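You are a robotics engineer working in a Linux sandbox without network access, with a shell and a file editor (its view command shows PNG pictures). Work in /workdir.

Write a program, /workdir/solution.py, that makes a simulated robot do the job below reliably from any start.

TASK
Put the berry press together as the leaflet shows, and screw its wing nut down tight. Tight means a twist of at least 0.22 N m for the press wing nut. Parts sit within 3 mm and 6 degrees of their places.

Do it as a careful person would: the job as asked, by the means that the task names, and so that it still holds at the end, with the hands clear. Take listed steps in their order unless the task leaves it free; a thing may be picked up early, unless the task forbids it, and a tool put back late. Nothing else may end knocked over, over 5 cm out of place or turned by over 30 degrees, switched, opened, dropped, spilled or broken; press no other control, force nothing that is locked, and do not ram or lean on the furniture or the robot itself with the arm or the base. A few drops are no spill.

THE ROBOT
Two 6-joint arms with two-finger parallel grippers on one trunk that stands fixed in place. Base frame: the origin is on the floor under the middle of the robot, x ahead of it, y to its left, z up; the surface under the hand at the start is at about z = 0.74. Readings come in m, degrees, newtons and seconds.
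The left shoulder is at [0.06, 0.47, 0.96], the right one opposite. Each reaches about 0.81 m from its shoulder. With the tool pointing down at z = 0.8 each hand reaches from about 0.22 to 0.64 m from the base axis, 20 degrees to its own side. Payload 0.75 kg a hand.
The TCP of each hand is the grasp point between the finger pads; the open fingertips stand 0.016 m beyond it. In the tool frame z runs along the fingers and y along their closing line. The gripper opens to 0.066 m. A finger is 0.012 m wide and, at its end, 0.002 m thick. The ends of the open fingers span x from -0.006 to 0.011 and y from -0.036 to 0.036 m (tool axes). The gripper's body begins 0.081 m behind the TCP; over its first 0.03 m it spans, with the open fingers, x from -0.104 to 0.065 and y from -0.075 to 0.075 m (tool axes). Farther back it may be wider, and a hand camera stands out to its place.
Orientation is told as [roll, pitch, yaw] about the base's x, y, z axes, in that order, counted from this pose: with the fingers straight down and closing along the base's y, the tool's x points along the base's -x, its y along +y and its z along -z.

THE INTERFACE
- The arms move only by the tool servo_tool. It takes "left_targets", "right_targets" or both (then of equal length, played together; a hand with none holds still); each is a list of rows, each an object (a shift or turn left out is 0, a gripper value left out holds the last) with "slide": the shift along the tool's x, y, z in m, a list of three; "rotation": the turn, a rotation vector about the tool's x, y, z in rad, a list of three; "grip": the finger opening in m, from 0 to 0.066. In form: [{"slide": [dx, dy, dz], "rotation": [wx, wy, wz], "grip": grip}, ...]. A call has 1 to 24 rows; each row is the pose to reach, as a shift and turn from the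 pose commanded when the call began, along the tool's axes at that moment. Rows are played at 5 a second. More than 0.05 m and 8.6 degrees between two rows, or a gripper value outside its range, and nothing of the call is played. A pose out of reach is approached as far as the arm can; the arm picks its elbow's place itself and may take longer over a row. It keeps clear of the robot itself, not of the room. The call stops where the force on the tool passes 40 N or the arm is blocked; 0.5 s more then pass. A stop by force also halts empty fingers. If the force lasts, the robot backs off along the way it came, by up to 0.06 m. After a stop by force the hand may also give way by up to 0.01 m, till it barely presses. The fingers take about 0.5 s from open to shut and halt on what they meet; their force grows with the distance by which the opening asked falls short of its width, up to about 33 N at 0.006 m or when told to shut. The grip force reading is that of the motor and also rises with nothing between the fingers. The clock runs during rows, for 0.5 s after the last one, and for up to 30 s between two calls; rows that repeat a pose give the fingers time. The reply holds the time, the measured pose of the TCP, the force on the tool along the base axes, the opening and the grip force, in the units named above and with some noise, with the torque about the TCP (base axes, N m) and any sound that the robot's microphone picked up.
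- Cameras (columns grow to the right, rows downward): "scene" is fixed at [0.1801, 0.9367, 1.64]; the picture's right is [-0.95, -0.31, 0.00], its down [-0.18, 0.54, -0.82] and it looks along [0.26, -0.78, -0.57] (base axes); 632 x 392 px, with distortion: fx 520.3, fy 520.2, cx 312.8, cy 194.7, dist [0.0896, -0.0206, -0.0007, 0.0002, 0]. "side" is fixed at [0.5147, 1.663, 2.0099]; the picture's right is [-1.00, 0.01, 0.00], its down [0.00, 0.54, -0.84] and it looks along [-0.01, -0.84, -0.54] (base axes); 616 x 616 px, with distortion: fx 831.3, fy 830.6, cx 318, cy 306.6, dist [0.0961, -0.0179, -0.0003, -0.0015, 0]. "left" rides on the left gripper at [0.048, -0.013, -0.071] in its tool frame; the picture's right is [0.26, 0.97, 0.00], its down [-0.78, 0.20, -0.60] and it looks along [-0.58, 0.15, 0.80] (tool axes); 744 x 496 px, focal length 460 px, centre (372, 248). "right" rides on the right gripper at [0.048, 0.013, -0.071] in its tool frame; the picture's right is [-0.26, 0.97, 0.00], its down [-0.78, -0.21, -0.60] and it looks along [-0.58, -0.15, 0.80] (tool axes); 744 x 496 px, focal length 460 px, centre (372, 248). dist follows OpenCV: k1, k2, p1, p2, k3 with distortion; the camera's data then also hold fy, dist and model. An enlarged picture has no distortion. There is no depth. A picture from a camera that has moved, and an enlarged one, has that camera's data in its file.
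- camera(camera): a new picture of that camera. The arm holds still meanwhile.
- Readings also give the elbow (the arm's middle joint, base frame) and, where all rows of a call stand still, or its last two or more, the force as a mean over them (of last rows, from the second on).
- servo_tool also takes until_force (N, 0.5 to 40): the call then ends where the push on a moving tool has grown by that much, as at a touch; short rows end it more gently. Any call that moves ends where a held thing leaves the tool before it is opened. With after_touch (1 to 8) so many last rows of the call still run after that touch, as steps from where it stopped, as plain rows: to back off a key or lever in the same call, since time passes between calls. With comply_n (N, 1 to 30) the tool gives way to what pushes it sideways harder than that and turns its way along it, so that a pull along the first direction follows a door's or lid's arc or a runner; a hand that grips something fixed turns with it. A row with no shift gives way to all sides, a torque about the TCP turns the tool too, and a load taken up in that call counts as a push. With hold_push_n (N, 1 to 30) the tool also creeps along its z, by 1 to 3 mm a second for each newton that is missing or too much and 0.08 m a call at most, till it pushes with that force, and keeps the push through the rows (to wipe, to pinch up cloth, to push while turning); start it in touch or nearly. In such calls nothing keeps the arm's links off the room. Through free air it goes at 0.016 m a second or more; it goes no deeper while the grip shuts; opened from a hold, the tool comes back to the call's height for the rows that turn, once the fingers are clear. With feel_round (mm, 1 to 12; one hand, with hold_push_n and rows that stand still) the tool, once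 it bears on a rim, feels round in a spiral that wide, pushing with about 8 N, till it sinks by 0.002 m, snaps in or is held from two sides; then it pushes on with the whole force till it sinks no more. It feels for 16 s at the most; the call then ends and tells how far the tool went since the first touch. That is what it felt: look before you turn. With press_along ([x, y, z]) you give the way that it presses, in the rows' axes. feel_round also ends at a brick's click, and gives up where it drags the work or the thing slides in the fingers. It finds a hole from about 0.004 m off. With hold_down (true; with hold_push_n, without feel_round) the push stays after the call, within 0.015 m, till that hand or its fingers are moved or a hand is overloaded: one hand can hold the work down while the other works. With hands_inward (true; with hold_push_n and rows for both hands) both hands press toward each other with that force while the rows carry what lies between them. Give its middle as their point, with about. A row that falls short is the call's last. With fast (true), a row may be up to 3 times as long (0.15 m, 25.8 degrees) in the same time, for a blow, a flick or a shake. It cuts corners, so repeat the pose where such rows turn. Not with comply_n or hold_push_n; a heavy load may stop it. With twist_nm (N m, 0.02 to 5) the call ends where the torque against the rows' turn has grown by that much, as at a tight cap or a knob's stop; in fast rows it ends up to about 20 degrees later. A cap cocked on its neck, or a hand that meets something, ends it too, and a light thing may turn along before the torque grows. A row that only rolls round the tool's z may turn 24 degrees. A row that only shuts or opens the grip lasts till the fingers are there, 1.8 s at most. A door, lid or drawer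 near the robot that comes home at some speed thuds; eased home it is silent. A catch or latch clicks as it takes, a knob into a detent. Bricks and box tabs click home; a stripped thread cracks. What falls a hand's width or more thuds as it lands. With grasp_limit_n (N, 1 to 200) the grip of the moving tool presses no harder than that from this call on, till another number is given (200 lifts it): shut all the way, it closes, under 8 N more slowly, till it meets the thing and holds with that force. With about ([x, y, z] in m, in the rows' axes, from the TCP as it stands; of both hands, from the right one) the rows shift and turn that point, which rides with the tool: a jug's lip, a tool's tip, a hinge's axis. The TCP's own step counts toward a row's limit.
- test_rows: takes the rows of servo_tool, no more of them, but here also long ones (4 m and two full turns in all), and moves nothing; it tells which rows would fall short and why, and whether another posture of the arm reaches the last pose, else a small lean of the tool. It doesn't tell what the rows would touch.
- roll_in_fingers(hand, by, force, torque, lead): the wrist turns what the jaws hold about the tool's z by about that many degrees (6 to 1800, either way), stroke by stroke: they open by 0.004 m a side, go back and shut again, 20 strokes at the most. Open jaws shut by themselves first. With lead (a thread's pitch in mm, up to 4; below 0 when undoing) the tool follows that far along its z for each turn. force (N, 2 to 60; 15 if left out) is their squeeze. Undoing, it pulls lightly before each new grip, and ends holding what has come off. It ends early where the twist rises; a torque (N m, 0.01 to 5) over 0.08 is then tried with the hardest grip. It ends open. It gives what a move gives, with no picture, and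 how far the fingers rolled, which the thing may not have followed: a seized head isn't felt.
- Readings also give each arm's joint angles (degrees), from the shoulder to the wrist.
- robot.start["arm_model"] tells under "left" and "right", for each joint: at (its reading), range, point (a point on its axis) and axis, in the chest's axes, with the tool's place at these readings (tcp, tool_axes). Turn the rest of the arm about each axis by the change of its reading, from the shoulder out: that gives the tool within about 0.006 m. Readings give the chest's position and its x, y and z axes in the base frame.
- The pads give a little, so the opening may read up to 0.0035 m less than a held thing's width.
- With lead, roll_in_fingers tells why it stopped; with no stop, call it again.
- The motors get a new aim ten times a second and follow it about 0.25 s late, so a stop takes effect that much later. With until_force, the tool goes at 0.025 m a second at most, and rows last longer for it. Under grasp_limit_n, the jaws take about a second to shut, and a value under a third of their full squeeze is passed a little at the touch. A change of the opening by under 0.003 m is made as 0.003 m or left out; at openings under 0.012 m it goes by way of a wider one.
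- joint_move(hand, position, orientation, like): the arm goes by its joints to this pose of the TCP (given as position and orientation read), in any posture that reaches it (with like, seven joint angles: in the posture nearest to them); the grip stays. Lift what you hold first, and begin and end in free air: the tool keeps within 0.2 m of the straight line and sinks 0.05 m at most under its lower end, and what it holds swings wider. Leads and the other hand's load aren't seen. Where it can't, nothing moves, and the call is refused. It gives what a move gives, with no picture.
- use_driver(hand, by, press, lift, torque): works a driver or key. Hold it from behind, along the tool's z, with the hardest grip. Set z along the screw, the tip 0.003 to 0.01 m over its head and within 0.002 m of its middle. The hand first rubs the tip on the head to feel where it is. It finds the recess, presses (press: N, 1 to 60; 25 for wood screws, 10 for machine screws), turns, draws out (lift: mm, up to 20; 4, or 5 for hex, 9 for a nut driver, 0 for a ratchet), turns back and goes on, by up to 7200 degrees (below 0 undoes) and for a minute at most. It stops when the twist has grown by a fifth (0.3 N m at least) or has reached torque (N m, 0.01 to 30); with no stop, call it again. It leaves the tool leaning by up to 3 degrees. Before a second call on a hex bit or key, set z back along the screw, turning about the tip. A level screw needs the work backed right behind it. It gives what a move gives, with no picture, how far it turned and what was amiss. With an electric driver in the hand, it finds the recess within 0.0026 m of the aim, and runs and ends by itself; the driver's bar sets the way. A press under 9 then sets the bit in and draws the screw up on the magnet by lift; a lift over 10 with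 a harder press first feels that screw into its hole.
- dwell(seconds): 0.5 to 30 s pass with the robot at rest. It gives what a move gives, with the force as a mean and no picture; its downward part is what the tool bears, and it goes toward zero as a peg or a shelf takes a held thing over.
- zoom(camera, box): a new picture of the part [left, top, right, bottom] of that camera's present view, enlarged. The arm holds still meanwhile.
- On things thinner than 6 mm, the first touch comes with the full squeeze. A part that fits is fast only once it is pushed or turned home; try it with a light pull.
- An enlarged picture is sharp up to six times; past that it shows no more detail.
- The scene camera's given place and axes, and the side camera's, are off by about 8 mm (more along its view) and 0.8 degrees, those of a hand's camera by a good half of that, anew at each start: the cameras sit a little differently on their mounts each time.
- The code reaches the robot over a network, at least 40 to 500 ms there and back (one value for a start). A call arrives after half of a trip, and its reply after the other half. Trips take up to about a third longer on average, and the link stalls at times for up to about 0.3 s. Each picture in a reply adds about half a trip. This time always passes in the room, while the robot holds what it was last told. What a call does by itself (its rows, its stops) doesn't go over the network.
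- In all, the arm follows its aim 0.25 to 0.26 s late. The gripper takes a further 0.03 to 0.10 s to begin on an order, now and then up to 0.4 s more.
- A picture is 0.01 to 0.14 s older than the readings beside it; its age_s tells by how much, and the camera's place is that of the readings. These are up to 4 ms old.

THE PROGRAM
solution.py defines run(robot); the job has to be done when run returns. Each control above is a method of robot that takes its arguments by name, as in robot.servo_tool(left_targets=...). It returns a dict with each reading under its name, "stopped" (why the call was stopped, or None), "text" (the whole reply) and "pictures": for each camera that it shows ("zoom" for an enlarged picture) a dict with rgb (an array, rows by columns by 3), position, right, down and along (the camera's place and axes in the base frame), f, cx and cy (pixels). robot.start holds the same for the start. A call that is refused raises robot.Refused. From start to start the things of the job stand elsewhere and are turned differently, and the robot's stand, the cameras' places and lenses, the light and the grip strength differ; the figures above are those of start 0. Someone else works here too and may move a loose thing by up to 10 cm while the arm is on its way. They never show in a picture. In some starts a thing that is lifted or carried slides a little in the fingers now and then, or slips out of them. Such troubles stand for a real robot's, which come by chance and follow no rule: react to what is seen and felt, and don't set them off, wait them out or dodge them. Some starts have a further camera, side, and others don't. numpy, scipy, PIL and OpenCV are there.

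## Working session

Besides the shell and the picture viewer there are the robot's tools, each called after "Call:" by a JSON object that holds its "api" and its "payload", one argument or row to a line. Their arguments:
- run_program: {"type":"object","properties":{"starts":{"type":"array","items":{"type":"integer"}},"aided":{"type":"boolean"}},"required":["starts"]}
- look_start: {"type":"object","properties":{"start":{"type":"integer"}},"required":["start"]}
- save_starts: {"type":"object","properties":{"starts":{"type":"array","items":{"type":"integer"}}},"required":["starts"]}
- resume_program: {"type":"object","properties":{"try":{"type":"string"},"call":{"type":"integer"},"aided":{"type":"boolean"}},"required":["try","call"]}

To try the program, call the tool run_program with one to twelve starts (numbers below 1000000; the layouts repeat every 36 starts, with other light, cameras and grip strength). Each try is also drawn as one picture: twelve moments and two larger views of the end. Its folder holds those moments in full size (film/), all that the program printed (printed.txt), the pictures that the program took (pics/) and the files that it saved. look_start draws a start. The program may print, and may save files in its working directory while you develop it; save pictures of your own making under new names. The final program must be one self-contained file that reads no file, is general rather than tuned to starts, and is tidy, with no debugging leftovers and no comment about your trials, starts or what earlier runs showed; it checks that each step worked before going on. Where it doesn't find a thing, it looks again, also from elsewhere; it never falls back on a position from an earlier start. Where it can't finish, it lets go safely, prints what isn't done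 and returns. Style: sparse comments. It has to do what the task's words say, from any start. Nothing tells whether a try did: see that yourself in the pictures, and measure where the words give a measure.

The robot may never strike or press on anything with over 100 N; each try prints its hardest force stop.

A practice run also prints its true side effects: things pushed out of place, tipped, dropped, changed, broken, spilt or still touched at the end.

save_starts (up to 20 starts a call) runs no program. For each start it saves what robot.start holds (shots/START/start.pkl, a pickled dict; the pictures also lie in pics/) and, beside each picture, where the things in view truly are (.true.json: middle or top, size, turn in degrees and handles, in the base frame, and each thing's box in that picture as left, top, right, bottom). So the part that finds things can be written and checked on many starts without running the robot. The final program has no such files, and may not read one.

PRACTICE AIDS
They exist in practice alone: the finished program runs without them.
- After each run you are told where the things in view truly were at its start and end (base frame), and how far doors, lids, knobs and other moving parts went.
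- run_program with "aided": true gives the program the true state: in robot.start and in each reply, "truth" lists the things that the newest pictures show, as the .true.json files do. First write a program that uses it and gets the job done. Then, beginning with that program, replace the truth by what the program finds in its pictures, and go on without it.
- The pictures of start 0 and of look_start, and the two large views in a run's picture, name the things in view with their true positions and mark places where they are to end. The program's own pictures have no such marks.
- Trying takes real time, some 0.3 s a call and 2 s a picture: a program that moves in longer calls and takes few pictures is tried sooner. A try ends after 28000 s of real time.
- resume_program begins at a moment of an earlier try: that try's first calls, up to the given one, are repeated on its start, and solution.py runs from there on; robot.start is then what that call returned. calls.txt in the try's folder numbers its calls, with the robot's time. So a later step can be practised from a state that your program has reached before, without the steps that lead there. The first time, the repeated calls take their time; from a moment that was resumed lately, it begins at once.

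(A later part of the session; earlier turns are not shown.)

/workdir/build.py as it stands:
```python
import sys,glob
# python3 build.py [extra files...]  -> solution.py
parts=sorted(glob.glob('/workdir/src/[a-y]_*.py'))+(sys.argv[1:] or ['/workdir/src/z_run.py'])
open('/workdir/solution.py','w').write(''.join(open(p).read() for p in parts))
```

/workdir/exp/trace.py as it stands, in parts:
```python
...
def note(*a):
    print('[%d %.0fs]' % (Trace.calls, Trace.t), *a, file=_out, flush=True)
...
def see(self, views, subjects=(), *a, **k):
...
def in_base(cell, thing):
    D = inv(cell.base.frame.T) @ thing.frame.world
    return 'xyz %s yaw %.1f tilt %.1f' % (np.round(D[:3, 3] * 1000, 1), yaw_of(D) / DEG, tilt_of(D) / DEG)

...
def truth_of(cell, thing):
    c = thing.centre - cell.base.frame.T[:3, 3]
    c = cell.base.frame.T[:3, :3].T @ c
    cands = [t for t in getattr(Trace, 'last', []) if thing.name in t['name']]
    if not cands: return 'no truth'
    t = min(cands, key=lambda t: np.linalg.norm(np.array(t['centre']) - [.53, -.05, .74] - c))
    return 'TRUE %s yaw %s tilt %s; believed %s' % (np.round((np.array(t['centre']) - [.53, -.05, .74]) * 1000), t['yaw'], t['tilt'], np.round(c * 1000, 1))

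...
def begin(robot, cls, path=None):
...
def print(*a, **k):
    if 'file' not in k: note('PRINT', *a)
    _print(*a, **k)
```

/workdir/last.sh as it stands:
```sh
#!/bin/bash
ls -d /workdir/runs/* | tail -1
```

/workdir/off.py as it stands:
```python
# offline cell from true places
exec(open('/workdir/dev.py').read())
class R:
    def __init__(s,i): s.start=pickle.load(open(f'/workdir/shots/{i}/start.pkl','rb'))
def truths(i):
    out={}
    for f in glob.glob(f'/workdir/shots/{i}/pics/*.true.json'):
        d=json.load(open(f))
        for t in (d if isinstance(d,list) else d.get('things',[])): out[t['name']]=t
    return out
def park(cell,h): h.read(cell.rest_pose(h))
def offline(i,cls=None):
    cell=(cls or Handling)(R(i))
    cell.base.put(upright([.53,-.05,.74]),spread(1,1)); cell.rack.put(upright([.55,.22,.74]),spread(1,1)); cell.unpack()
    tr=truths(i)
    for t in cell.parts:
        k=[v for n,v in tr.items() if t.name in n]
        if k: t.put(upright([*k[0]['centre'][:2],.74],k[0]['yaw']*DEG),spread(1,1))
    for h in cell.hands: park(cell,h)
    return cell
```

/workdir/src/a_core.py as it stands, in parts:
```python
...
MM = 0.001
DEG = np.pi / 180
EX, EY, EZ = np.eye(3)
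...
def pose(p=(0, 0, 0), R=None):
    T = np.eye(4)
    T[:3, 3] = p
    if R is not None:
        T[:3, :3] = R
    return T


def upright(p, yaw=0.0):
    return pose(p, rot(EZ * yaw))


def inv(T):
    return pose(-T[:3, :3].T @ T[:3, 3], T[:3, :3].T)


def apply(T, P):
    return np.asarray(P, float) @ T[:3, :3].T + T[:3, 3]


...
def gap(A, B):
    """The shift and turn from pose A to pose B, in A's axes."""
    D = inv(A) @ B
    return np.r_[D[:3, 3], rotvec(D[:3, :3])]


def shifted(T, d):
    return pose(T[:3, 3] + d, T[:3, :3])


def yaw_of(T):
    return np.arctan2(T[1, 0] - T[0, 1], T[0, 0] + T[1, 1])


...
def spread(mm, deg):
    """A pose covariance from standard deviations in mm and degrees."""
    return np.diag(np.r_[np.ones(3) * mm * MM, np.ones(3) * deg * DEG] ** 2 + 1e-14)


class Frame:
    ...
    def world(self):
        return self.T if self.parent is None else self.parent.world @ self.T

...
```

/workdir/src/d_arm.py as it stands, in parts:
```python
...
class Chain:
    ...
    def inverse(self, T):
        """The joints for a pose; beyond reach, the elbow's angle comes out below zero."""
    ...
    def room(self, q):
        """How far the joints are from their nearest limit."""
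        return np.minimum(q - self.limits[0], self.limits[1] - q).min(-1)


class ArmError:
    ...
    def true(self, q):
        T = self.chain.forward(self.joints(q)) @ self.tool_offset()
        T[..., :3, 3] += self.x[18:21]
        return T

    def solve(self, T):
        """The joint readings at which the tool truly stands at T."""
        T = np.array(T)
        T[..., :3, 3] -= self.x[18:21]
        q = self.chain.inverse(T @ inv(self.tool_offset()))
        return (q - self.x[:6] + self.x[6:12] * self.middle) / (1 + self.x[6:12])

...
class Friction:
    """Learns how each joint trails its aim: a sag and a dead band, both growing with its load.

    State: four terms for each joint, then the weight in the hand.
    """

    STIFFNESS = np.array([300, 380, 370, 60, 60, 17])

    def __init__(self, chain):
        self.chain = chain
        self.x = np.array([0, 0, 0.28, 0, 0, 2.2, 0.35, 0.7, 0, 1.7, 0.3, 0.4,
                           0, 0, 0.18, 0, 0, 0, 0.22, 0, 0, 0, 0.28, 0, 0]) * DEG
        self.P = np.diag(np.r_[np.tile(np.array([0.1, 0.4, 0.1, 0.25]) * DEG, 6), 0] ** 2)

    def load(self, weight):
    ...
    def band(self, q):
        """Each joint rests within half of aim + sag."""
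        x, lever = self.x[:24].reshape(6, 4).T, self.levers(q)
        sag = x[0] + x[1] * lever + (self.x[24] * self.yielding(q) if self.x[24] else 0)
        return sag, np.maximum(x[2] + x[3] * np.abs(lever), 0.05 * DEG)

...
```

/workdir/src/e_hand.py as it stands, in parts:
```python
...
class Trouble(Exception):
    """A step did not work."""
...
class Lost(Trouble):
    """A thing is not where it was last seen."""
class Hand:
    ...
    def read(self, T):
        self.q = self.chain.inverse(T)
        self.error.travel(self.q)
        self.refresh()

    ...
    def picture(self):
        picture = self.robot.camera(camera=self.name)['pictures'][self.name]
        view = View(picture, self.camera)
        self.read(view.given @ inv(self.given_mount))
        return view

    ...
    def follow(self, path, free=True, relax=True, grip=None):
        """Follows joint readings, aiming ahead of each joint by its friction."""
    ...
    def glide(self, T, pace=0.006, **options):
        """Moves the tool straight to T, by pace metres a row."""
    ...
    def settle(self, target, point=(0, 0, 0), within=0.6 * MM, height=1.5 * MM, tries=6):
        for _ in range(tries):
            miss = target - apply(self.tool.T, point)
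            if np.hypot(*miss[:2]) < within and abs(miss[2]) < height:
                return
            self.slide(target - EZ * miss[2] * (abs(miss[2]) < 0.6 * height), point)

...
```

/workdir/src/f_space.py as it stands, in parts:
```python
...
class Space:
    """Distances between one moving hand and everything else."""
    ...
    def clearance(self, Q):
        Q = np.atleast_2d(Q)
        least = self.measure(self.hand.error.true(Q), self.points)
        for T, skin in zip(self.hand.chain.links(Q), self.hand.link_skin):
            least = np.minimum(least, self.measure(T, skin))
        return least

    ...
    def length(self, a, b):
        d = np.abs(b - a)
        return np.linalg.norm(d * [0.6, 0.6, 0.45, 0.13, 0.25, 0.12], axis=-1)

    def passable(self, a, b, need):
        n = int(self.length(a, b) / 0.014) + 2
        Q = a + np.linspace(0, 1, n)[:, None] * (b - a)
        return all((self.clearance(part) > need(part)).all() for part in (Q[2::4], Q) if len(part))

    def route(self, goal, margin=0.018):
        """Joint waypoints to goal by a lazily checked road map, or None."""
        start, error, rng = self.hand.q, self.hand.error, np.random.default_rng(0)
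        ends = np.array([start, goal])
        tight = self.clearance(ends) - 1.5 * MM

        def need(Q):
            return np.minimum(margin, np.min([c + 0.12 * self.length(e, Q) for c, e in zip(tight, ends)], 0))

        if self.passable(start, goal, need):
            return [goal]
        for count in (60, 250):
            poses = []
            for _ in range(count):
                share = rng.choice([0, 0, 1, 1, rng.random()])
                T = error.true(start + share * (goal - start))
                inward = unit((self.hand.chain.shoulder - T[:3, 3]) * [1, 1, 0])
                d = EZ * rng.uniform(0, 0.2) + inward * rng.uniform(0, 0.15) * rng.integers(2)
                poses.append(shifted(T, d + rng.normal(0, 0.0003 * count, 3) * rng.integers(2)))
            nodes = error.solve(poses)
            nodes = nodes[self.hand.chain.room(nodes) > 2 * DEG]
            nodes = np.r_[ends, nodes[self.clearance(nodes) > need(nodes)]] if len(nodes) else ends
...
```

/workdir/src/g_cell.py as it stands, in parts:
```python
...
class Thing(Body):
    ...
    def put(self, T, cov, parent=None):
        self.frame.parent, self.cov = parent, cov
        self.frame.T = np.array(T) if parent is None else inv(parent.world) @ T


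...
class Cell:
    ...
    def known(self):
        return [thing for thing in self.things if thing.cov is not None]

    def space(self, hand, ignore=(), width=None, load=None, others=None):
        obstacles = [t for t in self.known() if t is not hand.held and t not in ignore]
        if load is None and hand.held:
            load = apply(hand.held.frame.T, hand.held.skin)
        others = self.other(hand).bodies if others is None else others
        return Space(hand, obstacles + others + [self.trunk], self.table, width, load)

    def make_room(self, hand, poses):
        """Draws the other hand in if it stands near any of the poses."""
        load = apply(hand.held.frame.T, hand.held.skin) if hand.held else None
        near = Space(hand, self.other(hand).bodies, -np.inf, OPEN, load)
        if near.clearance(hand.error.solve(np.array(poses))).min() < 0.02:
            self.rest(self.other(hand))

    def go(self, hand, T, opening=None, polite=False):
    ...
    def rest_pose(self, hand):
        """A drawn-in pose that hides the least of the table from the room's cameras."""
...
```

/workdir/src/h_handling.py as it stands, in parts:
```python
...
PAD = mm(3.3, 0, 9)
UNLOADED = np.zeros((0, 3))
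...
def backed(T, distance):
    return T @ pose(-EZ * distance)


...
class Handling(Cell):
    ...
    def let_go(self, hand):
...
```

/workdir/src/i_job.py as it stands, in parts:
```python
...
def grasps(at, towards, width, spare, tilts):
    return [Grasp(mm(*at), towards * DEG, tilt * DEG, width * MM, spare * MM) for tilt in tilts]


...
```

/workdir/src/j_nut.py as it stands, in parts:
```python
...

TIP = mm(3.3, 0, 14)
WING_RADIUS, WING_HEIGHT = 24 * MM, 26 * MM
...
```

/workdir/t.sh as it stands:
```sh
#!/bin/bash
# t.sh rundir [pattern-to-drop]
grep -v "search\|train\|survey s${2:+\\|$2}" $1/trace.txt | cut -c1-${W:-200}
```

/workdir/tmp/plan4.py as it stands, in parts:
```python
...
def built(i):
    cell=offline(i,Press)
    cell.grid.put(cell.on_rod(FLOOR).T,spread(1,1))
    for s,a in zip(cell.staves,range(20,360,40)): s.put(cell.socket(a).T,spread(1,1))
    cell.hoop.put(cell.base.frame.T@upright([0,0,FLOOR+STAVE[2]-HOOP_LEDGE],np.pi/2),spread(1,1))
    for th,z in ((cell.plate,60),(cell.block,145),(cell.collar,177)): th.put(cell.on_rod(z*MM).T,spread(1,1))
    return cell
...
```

```bash
cd /workdir; ./t.sh $(./last.sh) 'see#'
```

```text
[938 1606s] grip right 0 -> 0.0 25.3 q [ 52.  45.  47. -32.  62.  65.]
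[942 1619s] turned 180 tip r 25.4 a -160.2 z 23.9 F [-1.21  2.66 -0.28] [ 0.5   1.06 -1.21  5.01 -0.17 -1.24]
[945 1619s] LOOK 180 True xyz [ -0.   -0.  197.6] yaw 140.9 tilt 0.2 TRUE [  0.   0. 215.] yaw 141.0 tilt 0; belie
[946 1625s] turned 360 tip r 23.2 a 49.1 z 24.1 F [ 3.47  0.25 -1.28] [-4.53 -1.11  1.81 -3.08 -1.31 -0.54]
[949 1625s] LOOK 360 True xyz [ -0.2   0.1 197. ] yaw 24.9 tilt 0.5 TRUE [  0.   0. 214.] yaw 24.0 tilt 0; believ
[951 1635s] turned 720 tip r 22.8 a 49.7 z 20.7 F [ 1.47 -2.6   1.91] [-4.54 -0.99  1.02 -4.35 -0.63  0.04]
[954 1635s] LOOK 720 True xyz [ -0.2  -0.1 196.1] yaw 12.7 tilt 0.6 TRUE [  0.   0. 214.] yaw -158.0 tilt 0; beli
[956 1644s] turned 1000 tip r 26.1 a 106.2 z 16.9 F [0.61 0.23 0.28] [-2.04  1.04 -1.2  -0.01 -0.27 -1.12]
[959 1644s] LOOK 1000 True xyz [ -0.1  -0.1 195.4] yaw 88.4 tilt 0.5 TRUE [  0.   0. 213.] yaw 88.0 tilt 0; believ
[960 1646s] step 1010 r 25.3 a 96.6 z 16.4 behind 7.6 F [ 0.95 -0.93  0.98] tq 0.02 [-1.85  1.05 -1.34 -2.21 -0.23  0.05] [-14.3 -11.   -1.7]
[963 1646s] LOOK 0 False xyz [ -0.    0.1 189.5] yaw 77.4 tilt 0.1 TRUE [  0.   0. 213.] yaw 77.0 tilt 0; believ
[964 1650s] step 1020 r 25.6 a 86.4 z 16.6 behind 7.4 F [0.28 0.54 0.26] tq 0.01 [-2.15  0.97 -1.07  0.94 -0.26 -1.13] [-14.9 -11.1  -2.3]
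[967 1650s] LOOK 1 False xyz [ -0.    0.1 189.4] yaw 67.1 tilt 0.1 TRUE [  0.   0. 213.] yaw 66.0 tilt 0; believ
[968 1653s] step 1030 r 25.6 a 80.1 z 17.0 behind 11.1 F [-0.65  1.02  0.74] tq -0.02 [-2.69  1.08 -1.22  3.07 -0.22 -1.56] [-14.  -11.4  -1.3]
[971 1653s] LOOK 2 False xyz [ -0.    0.1 189.3] yaw 60.8 tilt 0.1 TRUE [  0.   0. 213.] yaw 59.0 tilt 0; believ
[972 1656s] step 1040 r 25.9 a 70.9 z 17.6 behind 11.9 F [ 0.46  2.11 -1.12] tq -0.01 [-2.88  0.97 -0.64  3.18 -0.41 -2.07] [-15.  -10.7  -1.2]
[975 1656s] LOOK 3 False xyz [ -0.    0.1 189.2] yaw 51.6 tilt 0.1 TRUE [  0.   0. 213.] yaw 50.0 tilt 0; believ
[976 1660s] step 1050 r 26.2 a 69.2 z 18.3 behind 20.2 F [ 3.19  0.77 -0.47] tq 0.07 [-3.58  0.59 -0.43 -2.25 -1.38 -1.3 ] [-10.8  -6.5  -1.9]
[979 1660s] LOOK 4 False xyz [ -0.    0.1 189.1] yaw 49.9 tilt 0.1 TRUE [  0.   0. 213.] yaw 46.0 tilt 0; believ
[980 1663s] step 1060 r 26.1 a 65.5 z 18.9 behind 26.5 F [ 1.74 -2.35 -0.28] tq 0.07 [-4.24  0.53 -0.09 -4.7   0.26  0.5 ] [-3.2  2.1  0.2]
[983 1663s] LOOK 5 False xyz [ -0.    0.1 189.1] yaw 46.2 tilt 0.1 TRUE [  0.   0. 213.] yaw 44.0 tilt 0; believ
[984 1666s] step 1070 r 25.4 a 56.4 z 19.0 behind 27.4 F [ 3.28  0.97 -4.27] tq 0.06 [-4.54 -0.03  1.46 -2.   -0.16 -1.64] [ 8.2 11.8  4. ]
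[987 1666s] LOOK 6 False xyz [ -0.    0.1 189. ] yaw 37.1 tilt 0.1 TRUE [  0.   0. 213.] yaw 31.0 tilt 0; believ
[988 1670s] step 1080 r 23.0 a 48.1 z 18.4 behind 29.1 F [-1.33 -3.73  1.78] tq 0.03 [-4.47 -0.42  0.72 -2.46  1.14 -1.33] [ 5.9  9.1 -0.1]
[991 1670s] LOOK 7 False xyz [ -0.    0.1 188.9] yaw 28.8 tilt 0.1 TRUE [  0.   0. 213.] yaw 20.0 tilt 0; believ
[992 1673s] step 1090 r 21.1 a 42.5 z 18.1 behind 33.5 F [-1.39 -3.98  2.67] tq 0.04 [-4.98 -0.79  0.97 -2.53  0.84 -0.64] [12.7 16.   2. ]
[995 1673s] LOOK 8 False xyz [ -0.    0.1 188.8] yaw 23.2 tilt 0.1 TRUE [  0.   0. 213.] yaw 13.0 tilt 0; believ
[996 1676s] step 1100 r 19.3 a 39.1 z 18.5 behind 40.1 F [ 2.83 -0.86 -0.53] tq 0.05 [-5.6  -1.1   1.93 -3.34 -0.96 -0.62] [12.9 15.4  1.5]
[999 1676s] LOOK 9 False xyz [ -0.    0.1 188.7] yaw 19.8 tilt 0.1 TRUE [  0.   0. 213.] yaw 9.0 tilt 0; believe
[1000 1679s] step 1110 r 17.6 a 34.0 z 19.4 behind 45.0 F [ 0.09 -2.87  1.09] tq 0.04 [-6.12 -1.06  1.87 -2.49  0.31 -1.14] [12.7 15.2  0.3]
[1003 1679s] LOOK 10 False xyz [ -0.    0.1 188.6] yaw 14.7 tilt 0.1 TRUE [  0.   0. 213.] yaw 5.0 tilt 0; believe
[1004 1683s] step 1120 r 14.7 a 19.2 z 21.4 behind 40.2 F [-3.71 -7.38  5.02] tq 0.08 [-5.74 -0.59  0.66 -3.93  2.06 -0.95] [10.7 14.1  1.4]
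[1007 1683s] LOOK 11 False xyz [ -0.    0.1 188.6] yaw -0.1 tilt 0.1 TRUE [  0.   0. 213.] yaw -9.0 tilt 0; believ
[1008 1686s] step 1130 r 10.6 a -1.2 z 21.1 behind 29.8 F [ 0.55 -3.77  1.13] tq 0.04 [-5.73 -0.59  1.35 -4.33  0.45 -0.74] [ 9.3 12.9  1.9]
[1011 1686s] LOOK 12 False xyz [ -0.    0.1 188.5] yaw -20.5 tilt 0.1 TRUE [  0.   0. 213.] yaw -10.0 tilt 0; belie
[1012 1689s] step 1140 r 9.8 a -21.1 z 21.3 behind 19.9 F [ 3.16 -2.16 -0.17] tq 0.01 [-5.5  -0.64  1.48 -5.17 -0.8  -0.36] [ 8.8 12.4  2. ]
[1015 1689s] LOOK 13 False xyz [ -0.    0.1 188.4] yaw -40.4 tilt 0.1 TRUE [  0.   0. 213.] yaw -10.0 tilt 0; belie
[1016 1692s] step 1150 r 11.9 a -45.9 z 21.2 behind 5.1 F [ 0.18 -3.58  1.8 ] tq 0.03 [-4.75 -0.55  0.99 -3.67  0.27 -0.24] [ 8.5 10.3  0.8]
[1017 1693s] step 1160 r 26.9 a -58.7 z 16.2 behind 2.3 F [-0.51  0.45  0.78] tq 0.01 [-0.16 -1.08  1.06  1.3  -0.4   0.03] [13.4 11.   0.3]
[1018 1695s] step 1170 r 23.9 a -69.7 z 16.5 behind 1.3 F [-3.18  1.51  1.99] tq 0.06 [ 0.66 -0.96  0.75  5.59  0.05 -0.96] [13.4  9.4 -0.4]
[1019 1696s] step 1180 r 25.4 a -76.9 z 15.9 behind 4.1 F [-1.17  2.05  0.07] tq 0.02 [ 0.81 -1.15  1.28  3.89 -0.37 -0.77] [13.4  9.4 -0.6]
[1022 1696s] LOOK 17 False xyz [ -0.    0.1 188.1] yaw -96.2 tilt 0.1 TRUE [  0.   0. 213.] yaw -11.0 tilt 0; belie
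[1023 1699s] step 1190 r 23.6 a -88.6 z 16.6 behind 2.4 F [-2.48  2.18  0.45] tq 0.06 [ 0.75 -1.06  1.23  5.51  0.03 -0.66] [12.   9.6 -1. ]
[1024 1700s] step 1200 r 23.4 a -99.4 z 15.7 behind 1.6 F [-5.41  1.29  3.08] tq 0.13 [ 0.43 -1.07  0.82  7.79  0.63 -1.58] [12.4 10.1 -0.5]
[1025 1702s] step 1210 r 23.8 a -109.1 z 16.0 behind 1.9 F [-2.35  0.97  0.39] tq 0.06 [ 0.89 -1.1   1.29  3.7   0.36 -1.05] [11.4  9.3 -0.7]
[1026 1703s] step 1220 r 23.5 a -121.1 z 15.7 behind -0.1 F [-4.13  0.69  2.65] tq 0.09 [ 0.52 -1.01  0.73  5.57  0.4  -1.31] [12.9  9.9 -0.4]
[1027 1704s] step 1230 r 24.2 a -129.8 z 14.8 behind 1.2 F [ 0.17 -0.43 -0.46] tq -0.01 [ 1.29 -0.8   0.94 -1.11  0.09 -0.27] [ 9.2  7.6 -1.4]
[1028 1705s] step 1240 r 23.4 a -141.4 z 14.1 behind -0.4 F [-2.12 -0.27  1.83] tq 0.03 [ 0.75 -0.72  0.46  1.98  0.19 -0.7 ] [ 9.6  7.5 -0.6]
[1031 1705s] LOOK 23 False xyz [ -0.    0.1 187.6] yaw -160.7 tilt 0.1 TRUE [  0.   0. 213.] yaw -11.0 tilt 0; belie
[1032 1709s] step 1250 r 24.8 a -150.3 z 14.9 behind 0.7 F [-3.5  -4.81  6.25] tq -0.06 [ 1.16 -0.1  -1.31 -2.31  0.95  0.06] [-3.5 -3.2 -3.9]
[1033 1710s] step 1260 r 24.0 a -159.9 z 15.4 behind 1.1 F [ 1.81  3.74 -3.32] tq 0.07 [ 0.9   0.88 -0.41  2.53 -0.77 -0.48] [-7.6 -7.1 -0.8]
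[1034 1711s] step 1270 r 22.6 a -169.5 z 16.8 behind 1.5 F [-0.72  0.85 -0.95] tq 0.02 [ 1.3   1.11 -1.03  1.63  0.55  1.05] [-5.4 -6.1  2.1]
[1035 1713s] step 1280 r 21.7 a -169.2 z 14.9 behind 11.8 F [-2.65  2.4   0.22] tq 0.06 [ 2.26  1.07 -1.26  5.95  0.31 -0.32] [ -9.8 -10.8  -1.3]
[1038 1713s] LOOK 27 False xyz [ -0.    0.1 187.2] yaw 171.5 tilt 0.1 TRUE [  0.   0. 213.] yaw -12.0 tilt 0; belie
[1039 1716s] step 1290 r 21.3 a 179.9 z 13.5 behind 10.9 F [-4.12  0.66  2.67] tq 0.01 [ 2.3   1.04 -1.73  5.46  0.66 -0.32] [-10.  -10.9  -1.3]
[1042 1716s] LOOK 28 False xyz [ -0.    0.1 187.1] yaw 160.6 tilt 0.1 TRUE [  0.   0. 213.] yaw -25.0 tilt 0; belie
[1043 1719s] step 1300 r 23.1 a 164.0 z 13.6 behind 5.0 F [-1.23  0.06  1.26] tq -0.01 [ 1.53  1.   -1.41  1.29  0.21 -0.93] [-11.3 -10.9  -1.9]
[1046 1719s] LOOK 29 False xyz [ -0.    0.1 187.1] yaw 144.7 tilt 0.1 TRUE [  0.   0. 213.] yaw -39.0 tilt 0; belie
[1047 1722s] step 1310 r 24.0 a 151.9 z 13.5 behind 2.9 F [-2.3  -0.31  1.85] tq -0.03 [ 0.91  1.   -1.48  2.32  0.56 -0.53] [-7.2 -8.1 -0.8]
[1048 1724s] step 1320 r 24.5 a 141.8 z 13.5 behind 2.8 F [ 0.41 -0.91  0.72] tq -0.01 [ 0.27  0.97 -1.24 -1.87  0.1   0.75] [-11.9 -10.8  -2.5]
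[1049 1725s] step 1330 r 24.6 a 132.3 z 13.3 behind 3.3 F [-0.46 -1.    1.46] tq -0.02 [-0.17  1.   -1.43 -0.73  0.22 -0.12] [-12.  -10.4  -2.6]
[1050 1726s] step 1340 r 24.7 a 123.5 z 13.5 behind 4.5 F [0.31 1.27 0.07] tq 0.02 [-0.92  1.02 -1.24  1.61 -0.46 -1.76] [-9.9 -8.8 -0.1]
[1051 1728s] step 1350 r 25.9 a 112.8 z 14.0 behind 3.8 F [ 0.67  2.33 -1.4 ] tq 0.04 [-1.88  0.94 -0.81  2.85 -0.5  -1.45] [-12.7 -10.2  -1.7]
[1052 1729s] step 1360 r 26.2 a 107.2 z 13.7 behind 8.2 F [-2.96 -0.8   3.5 ] tq -0.08 [-2.37  1.25 -2.1   3.48  0.44 -1.7 ] [-13.8 -11.2  -1.5]
[1055 1729s] LOOK 35 False xyz [ -0.    0.1 186.6] yaw 87.9 tilt 0.1 TRUE [  0.   0. 212.] yaw -92.0 tilt 0; belie
[1056 1732s] step 1370 r 25.6 a 96.4 z 13.9 behind 7.4 F [-1.18  0.72  0.99] tq -0.03 [-2.19  1.09 -1.37  3.19  0.02 -1.55] [-13.4 -11.2  -1.2]
[1059 1732s] LOOK 36 False xyz [ -0.    0.1 186.5] yaw 77.1 tilt 0.1 TRUE [  0.   0. 212.] yaw -105.0 tilt 0; beli
[1060 1735s] step 1380 r 25.5 a 87.6 z 13.8 behind 8.6 F [-0.45  1.08  0.34] tq -0.01 [-2.33  1.05 -1.14  2.75 -0.18 -1.34] [-13.8 -10.2  -1.7]
[1063 1735s] LOOK 37 False xyz [ -0.    0.1 186.4] yaw 68.4 tilt 0.1 TRUE [  0.   0. 212.] yaw -115.0 tilt 0; beli
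[1064 1738s] step 1390 r 25.7 a 78.9 z 14.3 behind 9.9 F [ 2.76  4.69 -3.34] tq 0.05 [-2.63  0.91 -0.29  3.7  -1.54 -1.85] [-11.5  -9.5  -1.2]
[1067 1738s] LOOK 38 False xyz [ -0.    0.1 186.3] yaw 59.6 tilt 0.1 TRUE [  0.   0. 212.] yaw -124.0 tilt 0; beli
[1068 1742s] step 1400 r 26.7 a 72.1 z 15.2 behind 13.1 F [ 2.02  0.02 -0.16] tq 0.05 [-2.77  1.08 -1.02 -1.96 -0.64 -0.71] [-8.3 -4.8  0.5]
[1071 1742s] LOOK 39 False xyz [ -0.    0.1 186.2] yaw 52.8 tilt 0.1 TRUE [  0.   0. 212.] yaw -131.0 tilt 0; beli
[1075 1744s] LOOK relaxed False xyz [ -0.    0.1 186.2] yaw 52.8 tilt 0.1 TRUE [  0.   0. 212.] yaw -131.0 tilt 0; beli
[1075 1744s] SNAP seated call 1075
```

```bash
cd /workdir
sed -i 's/STIFFNESS = np.array(\[300, 380/STIFFNESS = np.array([90, 380/' src/d_arm.py
python3 - <<'EOF'
exec(open('/workdir/tmp/plan4.py').read().split("if __name__")[0])
cell=built(0); th=cell.nut
for z in (198,188):
  for h in cell.hands:
    for g in grasps((0,0,14),0,25.6,8,range(30,66,5)):
        A=np.arange(-130,131,10)
        way=np.array([cell.base.frame.T@upright((0,0,z*MM),a*DEG)@g.T for a in A])
        sp=cell.space(h,[th],g.opening,UNLOADED,[])
        Q=h.error.solve(way); r=h.chain.room(Q)/DEG; rb=h.chain.room(h.error.solve(way@pose(-EZ*.045)))/DEG
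        c=sp.clearance(Q)/MM
        if z==188: print(z,h.name,round(g.tilt/DEG),' '.join('%3.0f'%min(x,y) if min(x,y)>0 else '  .' for x,y in zip(r,rb)),'clear %.1f'%c[r>0].min())
print(' '*12,' '.join('%3d'%(a/10) for a in A))
EOF
```

```text
Traceback (most recent call last):
  File "<stdin>", line 11, in <module>
ValueError: zero-size array to reduction operation minimum which has no identity
```

```bash
cd /workdir && cat > tmp/plan5.py <<'EOF'
exec(open('/workdir/tmp/plan4.py').read().split("if __name__")[0])
cell=built(0); th=cell.nut
for z in (188,):
  for h in cell.hands:
    for g in grasps((0,0,14),0,25.6,8,range(30,66,5)):
        A=np.arange(-130,131,10)
        way=np.array([cell.base.frame.T@upright((0,0,z*MM),a*DEG)@g.T for a in A])
        sp=cell.space(h,[th],g.opening,UNLOADED,[])
        Q=h.error.solve(way); r=h.chain.room(Q)/DEG; rb=h.chain.room(h.error.solve(way@pose(-EZ*.045)))/DEG
        c=sp.clearance(Q)/MM
        print(z,h.name[:4],round(g.tilt/DEG),' '.join('%3.0f'%min(x,y) if min(x,y)>0 else '  .' for x,y in zip(r,rb)),'clear %.1f'%c.min())
print(' '*11,' '.join('%3d'%(a/10) for a in A))
EOF
python3 tmp/plan5.py
```

```text
188 left 30   .   .   .   .   .   .   .   .   .   .   .   .   .   .   .   .   .   .   .   .   .   .   .   .   .   .   . clear 11.5
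188 left 35   .   .   .   .   .   .   .   .   .   .   .   .   .   .   .   .   .   .   .   .   .   .   .   .   .   .   . clear 4.3
188 left 40   .   .   .   .   .   .   4  12  14  13   8   .   .   .   .   .   .   .   .   .   .   .   .   .   .   .   . clear 4.4
188 left 45   .   .   .   .   .   5  17  23  24  23  20  11   .   .   .   .   .   .   .   .   .   .   .   .   .   .   . clear 4.0
188 left 50   .   .   .   .   .  16  23  21  17  19  24  20   6   .   .   .   .   .   .   .   .   .   .   .   .   .   . clear 1.3
188 left 55   .   .   .   .   7  20  24  14   7  10  19  22  15   .   .   .   .   .   .   .   .   .   .   .   .   .   . clear -1.5
188 left 60   .   .   .   .  14  21  20   8   .   3  15  24  18   .   .   .   .   .   .   .   .   .   .   .   .   .   . clear -4.4
188 left 65   .   .   .   .  15  22  18   5   .   0  13  24  18   6   .   .   .   .   .   .   .   .   .   .   .   .   . clear -7.4
188 righ 30   .   .   .   .   .   .   .   .   .   .   .   .   5  18  25  30  32  32  32  31  27  21  11   .   .   .   . clear 4.2
188 righ 35   .   .   .   .   .   .   .   .   .   .   .   .  15  26  30  33  35  34  35  34  32  28  20   3   .   .   . clear 4.3
188 righ 40   .   .   .   .   .   .   .   .   .   .   .   3  22  29  33  33  27  25  26  31  34  30  26  12   .   .   . clear 4.4
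188 righ 45   .   .   .   .   .   .   .   .   .   .   .  11  25  30  34  26  19  16  18  24  32  32  27  18   .   .   . clear 4.6
188 righ 50   .   .   .   .   .   .   .   .   .   .   .  16  26  31  31  21  12   7  10  18  28  33  28  21   .   .   . clear 3.2
188 righ 55   .   .   .   .   .   .   .   .   .   .   .  18  26  32  29  18   7   .   3  14  25  34  28  22   2   .   . clear 0.1
188 righ 60   .   .   .   .   .   .   .   .   .   .   .  18  26  32  28  16   4   .   .  12  24  34  28  22   7   .   . clear -3.0
188 righ 65   .   .   .   .   .   .   .   .   .   .   .  18  26  32  29  17   6   .   3  13  25  33  28  21  10   .   . clear -6.2
            -13 -12 -11 -10  -9  -8  -7  -6  -5  -4  -3  -2  -1   0   1   2   3   4   5   6   7   8   9  10  11  12  13
```

```bash
cd /workdir && sed -i 's/grasps((0,0,14),0,25.6,8,range(30,66,5))/grasps((-23,0,24),0,5.3,8,range(30,66,5))/' tmp/plan5.py && python3 tmp/plan5.py
```

```text
188 left 30   .   .   .   .   .   .   .   .   .   .   .   .   .   .   .   .   .   .   .   .   .   .   .   .   .   .   . clear 12.5
188 left 35   .   .   .   .   .   .   6  14  16  15  10   .   .   .   .   .   .   .   .   .   .   .   .   .   .   .   . clear 10.2
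188 left 40   .   .   .   .   .   7  19  25  27  26  22  13   .   .   .   .   .   .   .   .   .   .   .   .   .   .   . clear 7.7
188 left 45   .   .   .   .   .  18  26  29  25  27  28  22   8   .   .   .   .   .   .   .   .   .   .   .   .   .   . clear 5.1
188 left 50   .   .   .   .   9  24  29  20  15  17  25  26  17   .   .   .   .   .   .   .   .   .   .   .   .   .   . clear 2.5
188 left 55   .   .   .   .  17  25  24  13   6   9  19  28  21   1   .   .   .   .   .   .   .   .   .   .   .   .   . clear -0.3
188 left 60   .   .   .   .  19  26  20   8   .   3  15  27  22   9   .   .   .   .   .   .   .   .   .   .   .   .   . clear -3.1
188 left 65   .   .   .   1  20  27  18   6   .   0  13  26  23  14   .   .   .   .   .   .   .   .   .   .   .   .   . clear -6.0
188 righ 30   .   .   .   .   .   .   .   .   .   .   .   .  11  25  33  35  37  38  38  36  34  28  17   .   .   .   . clear 12.6
188 righ 35   .   .   .   .   .   .   .   .   .   .   .   .  20  31  35  38  34  32  33  37  36  33  25   7   .   .   . clear 12.6
188 righ 40   .   .   .   .   .   .   .   .   .   .   .   5  26  33  37  32  26  23  25  30  37  34  29  15   .   .   . clear 10.3
188 righ 45   .   .   .   .   .   .   .   .   .   .   .  12  28  34  36  26  18  15  17  23  32  36  30  21   .   .   . clear 7.4
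188 righ 50   .   .   .   .   .   .   .   .   .   .   .  18  29  35  32  21  12   6   9  18  28  37  31  24   .   .   . clear 4.5
188 righ 55   .   .   .   .   .   .   .   .   .   .   .  20  29  35  30  18   7   .   3  14  26  37  31  24   .   .   . clear 1.5
188 righ 60   .   .   .   .   .   .   .   .   .   .   .  20  29  35  30  17   5   .   0  13  25  37  31  24   5   .   . clear -1.6
188 righ 65   .   .   .   .   .   .   .   .   .   .   .  20  28  35  31  19   8   .   4  15  26  37  31  23   9   .   . clear -4.8
            -13 -12 -11 -10  -9  -8  -7  -6  -5  -4  -3  -2  -1   0   1   2   3   4   5   6   7   8   9  10  11  12  13
```

```bash
cd /workdir && cat >> src/j_nut.py <<'EOF'

    def screwed(self, angle):
        """The nut's pose when it is screwed on by an angle."""
        return self.nut.frame.world @ upright(-EZ * angle * PITCH / (2 * np.pi), -angle)

    def best_stroke(self, grips):
        """The hand, the grasp, its pose on the nut, and the angle of the longest stroke."""
        angles, options = np.arange(0, 126, 5) * DEG, []
        poses = np.array([self.screwed(a) for a in angles])
        for hand in self.hands:
            for grasp in grips:
                space = self.space(hand, [self.nut], grasp.opening, UNLOADED, [])
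                for turn in (0, np.pi):
                    grip = upright((0, 0, 0), turn) @ grasp.T
                    Q, clear = hand.error.solve(poses @ grip), hand.error.solve(poses @ backed(grip, 0.045))
                    room = np.minimum(hand.chain.room(Q), hand.chain.room(clear))
                    n = np.argmin(np.r_[room > 5 * DEG, False])
                    if n > 1:
                        n = np.argmin(np.r_[space.clearance(Q[:n]) > 2.5 * MM, False])
                    if n > 1:
                        options.append((angles[n - 1] + 0.2 * np.median(room[:n]), hand, grasp, grip, angles[n - 1]))
        if not options:
            raise Trouble('no hand can turn the wing nut')
        return max(options, key=first)[1:]

    def sight_nut(self, views, mm, deg):
        nut = self.nut
        nut.cov = spread([0.3, 0.3, mm], [0.7, 0.7, deg])
        if not self.see(views, [nut], least=0.5):
            raise Lost('cannot make out the wing nut on the rod')

    def seize(self, hand, grasp, grip):
        nut = self.nut
        self.make_room(hand, [self.screwed(a) @ grip for a in np.linspace(0, 2, 5)])
        self.go(hand, backed(nut.frame.world @ grip, 0.035), grasp.opening)
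        self.sight_nut([hand.picture()], 0.4, 3)
        at, hand.hold = nut.frame.world @ grip, grasp
        hand.glide(at, relax=False)
        hand.settle(apply(at, PAD), PAD, 1.2 * MM, 1.5 * MM, 2)
        hand.grip(0, 4)
        if not -4.5 * MM < hand.width - grasp.width < 2.5 * MM:
            raise Lost('the fingers missed the wing nut')
        nut.put(nut.frame.world, nut.cov, hand.tool)
        hand.held = nut
EOF
sed -i 's/^TIP = mm(3.3, 0, 14)/TIP, PITCH = mm(3.3, 0, 14), 3 * MM/' src/j_nut.py
cat > exp/e9.py <<'EOF'

def run(robot):
    cell = begin(robot, Press, '/workdir/runs/023_start0/snap_started.pkl')
    nut = cell.nut
    hub = [g for off in (-14, 0, 14) for g in grasps((0, 0, 14), off, 25.6, 7, range(35, 51, 5))]
    wing = grasps((-23, 0, 24), 0, 5.3, 8, range(35, 56, 5))
    log = []
    t0 = _time.time()
    axis = cell.base.frame.T
    done = False
    for n in range(30):
        z = gap(axis, nut.frame.world)[2]
        near = z < 189.6 * MM
        hand, grasp, grip, angle = cell.best_stroke(hub if near else hub + wing)
        cell.seize(hand, grasp, grip)
        start, held = nut.frame.world, inv(nut.frame.T)
        start = axis @ upright(EZ * gap(axis, start)[2], yaw_of(inv(axis) @ start))
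        def aim(a):
            return start @ upright(-EZ * a * PITCH / (2 * np.pi), -a) @ held
        note('STROKE', hand.name, 'tilt %.0f w %.1f angle %.0f' % (grasp.tilt / DEG, hand.width / MM, angle / DEG), in_base(cell, nut), truth_of(cell, nut)[:40], 'real %.0f' % (_time.time() - t0))
        if not near:
            hand.follow(hand.error.solve(np.array([aim(a) for a in np.arange(4 * DEG, angle + DEG, 4 * DEG)])), free=False)
            note('    end', in_base(cell, nut), 'F', hand.force, 'T', hand.torque)
        else:
            for k, a in enumerate(np.arange(5 * DEG, angle + DEG, 5 * DEG)):
                hand.follow(hand.error.solve(np.array([aim(a - 2.5 * DEG), aim(a)])), free=False, relax=False)
                M = hand.torque + np.cross(hand.tool.T[:3, 3] - nut.frame.world[:3, 3], hand.force)
                hand.picture()
                r = cell.eyes[0].robot.camera(camera='scene')
                tr = [t for t in r['truth'] if 'nut' in t['name']]
                lag = (hand.chain.inverse(hand.aim) + hand.friction.band(hand.q)[0] - hand.q) / DEG
                log.append((hand.name, a, hand.q, hand.aim, hand.force, hand.torque, hand.tool.T, nut.frame.world, hand.friction.band(hand.q), tr))
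                note('    a %.0f yaw %.1f true %s M %.2f Mz(tool) %.2f' % (a / DEG, yaw_of(inv(axis) @ nut.frame.world) / DEG, tr and tr[0]['yaw'], M[2], hand.torque @ hand.tool.T[:3, 2]), 'lag', lag, 'w %.1f' % (hand.width / MM))
                if M[2] > 1.6:
                    done = True
                    break
            pickle.dump(log, open('log.pkl', 'wb'))
        cell.let_go(hand)
        cell.sight_nut([hand.picture()], 0.4, 8)
        if done or (near and z < 187.9 * MM):
            break
    note('END', in_base(cell, nut), truth_of(cell, nut))
EOF
python3 build.py exp/trace.py exp/e9.py
```

```text
(no output)
```

Call:
{"api": "resume_program", "payload": {
  "try": "023_start0",
  "call": 936,
  "aided": true
}}

```text
start 0: the program crashed; ended at 1616 s after 2 calls; force stops 0; side effects: none; picture: runs/025_start0/film.png
truly, at the start (base frame, m): press stave middle [0.502, 0.284, 0.803], turned -90.0 degrees; press stave middle [0.502, 0.22, 0.803], turned -90.0 degrees; press stave middle [0.502, 0.156, 0.803], turned -90.0 degrees; press stave middle [0.55, 0.284, 0.803], turned -90.0 degrees; press stave middle [0.55, 0.22, 0.803], turned -90.0 degrees; press stave middle [0.55, 0.156, 0.803], turned -90.0 degrees; press stave middle [0.598, 0.284, 0.803], turned -90.0 degrees; press stave middle [0.598, 0.22, 0.803], turned -90.0 degrees; press stave middle [0.598, 0.156, 0.803], turned -90.0 degrees; drain grid middle [0.641, -0.251, 0.75], turned -78.0 degrees; basket hoop middle [0.449, -0.254, 0.758], turned -88.0 degrees; pressing plate middle [0.497, -0.409, 0.783], turned -74.0 degrees; pressing block middle [0.632, -0.366, 0.756], turned -81.0 degrees; thrust collar middle [0.597, -0.468, 0.745], turned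 -83.0 degrees; press wing nut middle [0.724, -0.395, 0.758], turned -124.0 degrees
truly, at the end (base frame, m): press stave middle [0.582, -0.031, 0.835], turned -70.0 degrees; press stave middle [0.558, -0.098, 0.835], turned -150.0 degrees; press stave middle [0.474, -0.05, 0.835], turned -90.0 degrees; press stave middle [0.558, -0.002, 0.835], turned -28.0 degrees; press stave middle [0.521, 0.006, 0.835], turned 10.0 degrees; press stave middle [0.52, -0.105, 0.835], turned 170.0 degrees; press stave middle [0.582, -0.069, 0.835], turned -110.0 degrees; press stave middle [0.487, -0.086, 0.835], turned -49.0 degrees; press stave middle [0.487, -0.014, 0.835], turned -130.0 degrees; drain grid middle [0.531, -0.05, 0.79], turned 23.0 degrees; basket hoop middle [0.531, -0.05, 0.893], turned 90.0 degrees; pressing plate middle [0.529, -0.05, 0.842], turned 2.0 degrees; pressing block middle [0.531, -0.049, 0.901], turned 12.0 degrees; thrust collar middle [0.53, -0.05, 0.922], turned -30.0 degrees; press wing nut middle [0.53, -0.05, 0.955], turned -180.0 degrees
Traceback (most recent call last):
  File "solution.py", line 2089, in run
    cell.seize(hand, grasp, grip)
    ~~~~~~~~~~^^^^^^^^^^^^^^^^^^^
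  File "solution.py", line 1927, in seize
    self.make_room(hand, [self.screwed(a) @ grip for a in np.linspace(0, 2, 5)])
    ~~~~~~~~~~~~~~^^^^^^^^^^^^^^^^^^^^^^^^^^^^^^^^^^^^^^^^^^^^^^^^^^^^^^^^^^^^^^
  File "solution.py", line 1266, in make_room
    self.rest(self.other(hand))
    ~~~~~~~~~^^^^^^^^^^^^^^^^^^
  File "solution.py", line 1291, in rest
    self.go(hand, self.rest_pose(hand))
    ~~~~~~~^^^^^^^^^^^^^^^^^^^^^^^^^^^^
  File "solution.py", line 1276, in go
    self.go(hand, T, opening, polite=True)
    ~~~~~~~^^^^^^^^^^^^^^^^^^^^^^^^^^^^^^^
  File "solution.py", line 1274, in go
    raise Trouble('no free way for the %s arm' % hand.name)
<run_path>.Trouble: no free way for the right arm
```

```bash
cd /workdir; W=150 ./t.sh $(./last.sh) 'see#\|grip '
```

```text
(no output)
```

```bash
cd /workdir && cat > tmp/snapcell.py <<'EOF'
import os
os.chdir('/workdir/tmp')
import sys; sys.path.insert(0,'/workdir')
exec(open('/workdir/off.py').read())
exec(open('/workdir/exp/trace.py').read())
print=_print
class Dummy: 
    start={}; Refused=Exception
def load(path,cls=None): return begin(Dummy(),cls or Press,path)
EOF
python3 - <<'EOF'
exec(open('/workdir/tmp/snapcell.py').read())
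c=load('/workdir/runs/023_start0/snap_started.pkl'); h=c.right
sp=c.space(h); goal=h.error.solve(c.rest_pose(h))
print(h.q/DEG,goal/DEG,sp.clearance(np.array([h.q,goal])))
for b in c.known()+c.left.bodies:
    d=Space(h,[b],0).clearance(h.q)
    if d<.03: print(getattr(b,'name','hand'),d)
t=time.time(); print(sp.route(goal),time.time()-t)
Q=h.q+np.linspace(0,1,21)[:,None]*(goal-h.q); print(sp.clearance(Q)*1000)
for d in ([0,0,.02],[0,0,.05],[0,0,.1]):
    q=h.error.solve(shifted(h.tool.T,d)); print(q/DEG,sp.clearance(q))
EOF
```

```text
[ 51.97  45.98  50.34 -33.15  59.42  66.49] [ 18.53 -20.3  109.77   2.18  84.8    4.35] [0.02 0.04]
wing nut [0.02]
None 1.786111831665039
[16.39  4.39 20.71 37.6  40.   40.   40.   40.   40.   40.   40.   40.   40.   40.   40.   40.   40.   40.   40.   40.   40.  ]
[ 51.97  45.56  47.22 -32.06  62.32  64.2 ] [0.02]
[ 51.97  45.54  41.52 -30.61  67.09  60.73] [0.04]
[ 51.97  47.94  27.64 -28.7   76.85  54.41] [0.03]
```

```bash
cd /workdir && python3 - <<'EOF'
p='src/f_space.py'; s=open(p).read()
a=s.index("    def route(self"); b=s.index("            for _ in range(count):")
s=s[:a]+'''    def route(self, goal):
        """Joint waypoints to goal by a lazily checked road map, or None."""
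        start, error, rng = self.hand.q, self.hand.error, np.random.default_rng(0)
        ends = np.array([start, goal])
        tight = self.clearance(ends) - 1.5 * MM

        def need(Q):
            return np.minimum(margin, np.min([c + 0.12 * self.length(e, Q) for c, e in zip(tight, ends)], 0))

        for count, margin in ((50, 0.018), (120, 0.011), (250, 0.005)):
            if self.passable(start, goal, need):
                return [goal]
            poses = [shifted(T, EZ * up - T[:3, 2] * back) for T in error.true(ends)
                     for up, back in ((0, 0.04), (0.04, 0), (0.03, 0.03), (0.02, 0.08))]
'''+s[b:]
open(p,'w').write(s)
p='src/j_nut.py'; s=open(p).read()
s=s.replace("def seize(self, hand, grasp, grip):","def seize(self, hand, grasp, grip, angle):").replace("np.linspace(0, 2, 5)","np.linspace(0, angle, 5)")
open(p,'w').write(s)
p='exp/e9.py'; s=open(p).read()
s=s.replace("cell.seize(hand, grasp, grip)","cell.seize(hand, grasp, grip, angle)")
open(p,'w').write(s)
EOF
python3 - <<'EOF'
exec(open('/workdir/tmp/snapcell.py').read())
c=load('/workdir/runs/023_start0/snap_started.pkl'); h=c.right
sp=c.space(h); goal=h.error.solve(c.rest_pose(h))
t=time.time(); print(sp.route(goal),time.time()-t)
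EOF
python3 build.py exp/trace.py exp/e9.py
```

```text
[array([ 0.95,  0.72,  0.91, -0.58,  1.1 ,  1.17]), array([ 0.32, -0.35,  1.92,  0.04,  1.48,  0.08])] 0.34385132789611816
```

Call:
{"api": "resume_program", "payload": {
  "try": "023_start0",
  "call": 936,
  "aided": true
}}

```text
start 0: the program crashed; ended at 2746 s after 400 calls; force stops 0; side effects: none; picture: runs/026_start0/film.png
truly, at the start (base frame, m): press stave middle [0.502, 0.284, 0.803], turned -90.0 degrees; press stave middle [0.502, 0.22, 0.803], turned -90.0 degrees; press stave middle [0.502, 0.156, 0.803], turned -90.0 degrees; press stave middle [0.55, 0.284, 0.803], turned -90.0 degrees; press stave middle [0.55, 0.22, 0.803], turned -90.0 degrees; press stave middle [0.55, 0.156, 0.803], turned -90.0 degrees; press stave middle [0.598, 0.284, 0.803], turned -90.0 degrees; press stave middle [0.598, 0.22, 0.803], turned -90.0 degrees; press stave middle [0.598, 0.156, 0.803], turned -90.0 degrees; drain grid middle [0.641, -0.251, 0.75], turned -78.0 degrees; basket hoop middle [0.449, -0.254, 0.758], turned -88.0 degrees; pressing plate middle [0.497, -0.409, 0.783], turned -74.0 degrees; pressing block middle [0.632, -0.366, 0.756], turned -81.0 degrees; thrust collar middle [0.597, -0.468, 0.745], turned -83.0 degrees; press wing nut middle [0.724, -0.395, 0.758], turned -124.0 degrees
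truly, at the end (base frame, m): press stave middle [0.582, -0.031, 0.835], turned -70.0 degrees; press stave middle [0.558, -0.098, 0.835], turned -150.0 degrees; press stave middle [0.474, -0.05, 0.835], turned -90.0 degrees; press stave middle [0.558, -0.002, 0.835], turned -28.0 degrees; press stave middle [0.521, 0.006, 0.835], turned 10.0 degrees; press stave middle [0.52, -0.105, 0.835], turned 170.0 degrees; press stave middle [0.582, -0.069, 0.835], turned -110.0 degrees; press stave middle [0.487, -0.086, 0.835], turned -49.0 degrees; press stave middle [0.487, -0.014, 0.835], turned -130.0 degrees; drain grid middle [0.531, -0.05, 0.79], turned 23.0 degrees; basket hoop middle [0.531, -0.05, 0.893], turned 90.0 degrees; pressing plate middle [0.529, -0.05, 0.842], turned 2.0 degrees; pressing block middle [0.531, -0.049, 0.901], turned 12.0 degrees; thrust collar middle [0.53, -0.05, 0.922], turned -30.0 degrees; press wing nut middle [0.53, -0.05, 0.946], turned -133.0 degrees
Traceback (most recent call last):
  File "solution.py", line 2113, in run
    cell.let_go(hand)
    ~~~~~~~~~~~^^^^^^
  File "solution.py", line 1717, in let_go
    hand.glide(way_out(hand.tool.T), 0.005)
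    ~~~~~~~~~~^^^^^^^^^^^^^^^^^^^^^^^^^^^^^
  File "solution.py", line 1014, in glide
    self.follow(path, **options)
    ~~~~~~~~~~~^^^^^^^^^^^^^^^^^
  File "solution.py", line 1002, in follow
    self.play(self.chain.forward(np.array(aims + aims[-1:] + [last - sag] * relax)), grip)
    ~~~~~~~~~^^^^^^^^^^^^^^^^^^^^^^^^^^^^^^^^^^^^^^^^^^^^^^^^^^^^^^^^^^^^^^^^^^^^^^^^^^^^^
  File "solution.py", line 989, in play
    raise Stopped('the %s arm was stopped: %s' % (self.name, stopped))
<run_path>.Stopped: the right arm was stopped: stopped in row 11 (right hand): the held thing left the tool; the commanded pose is now the measured one
```

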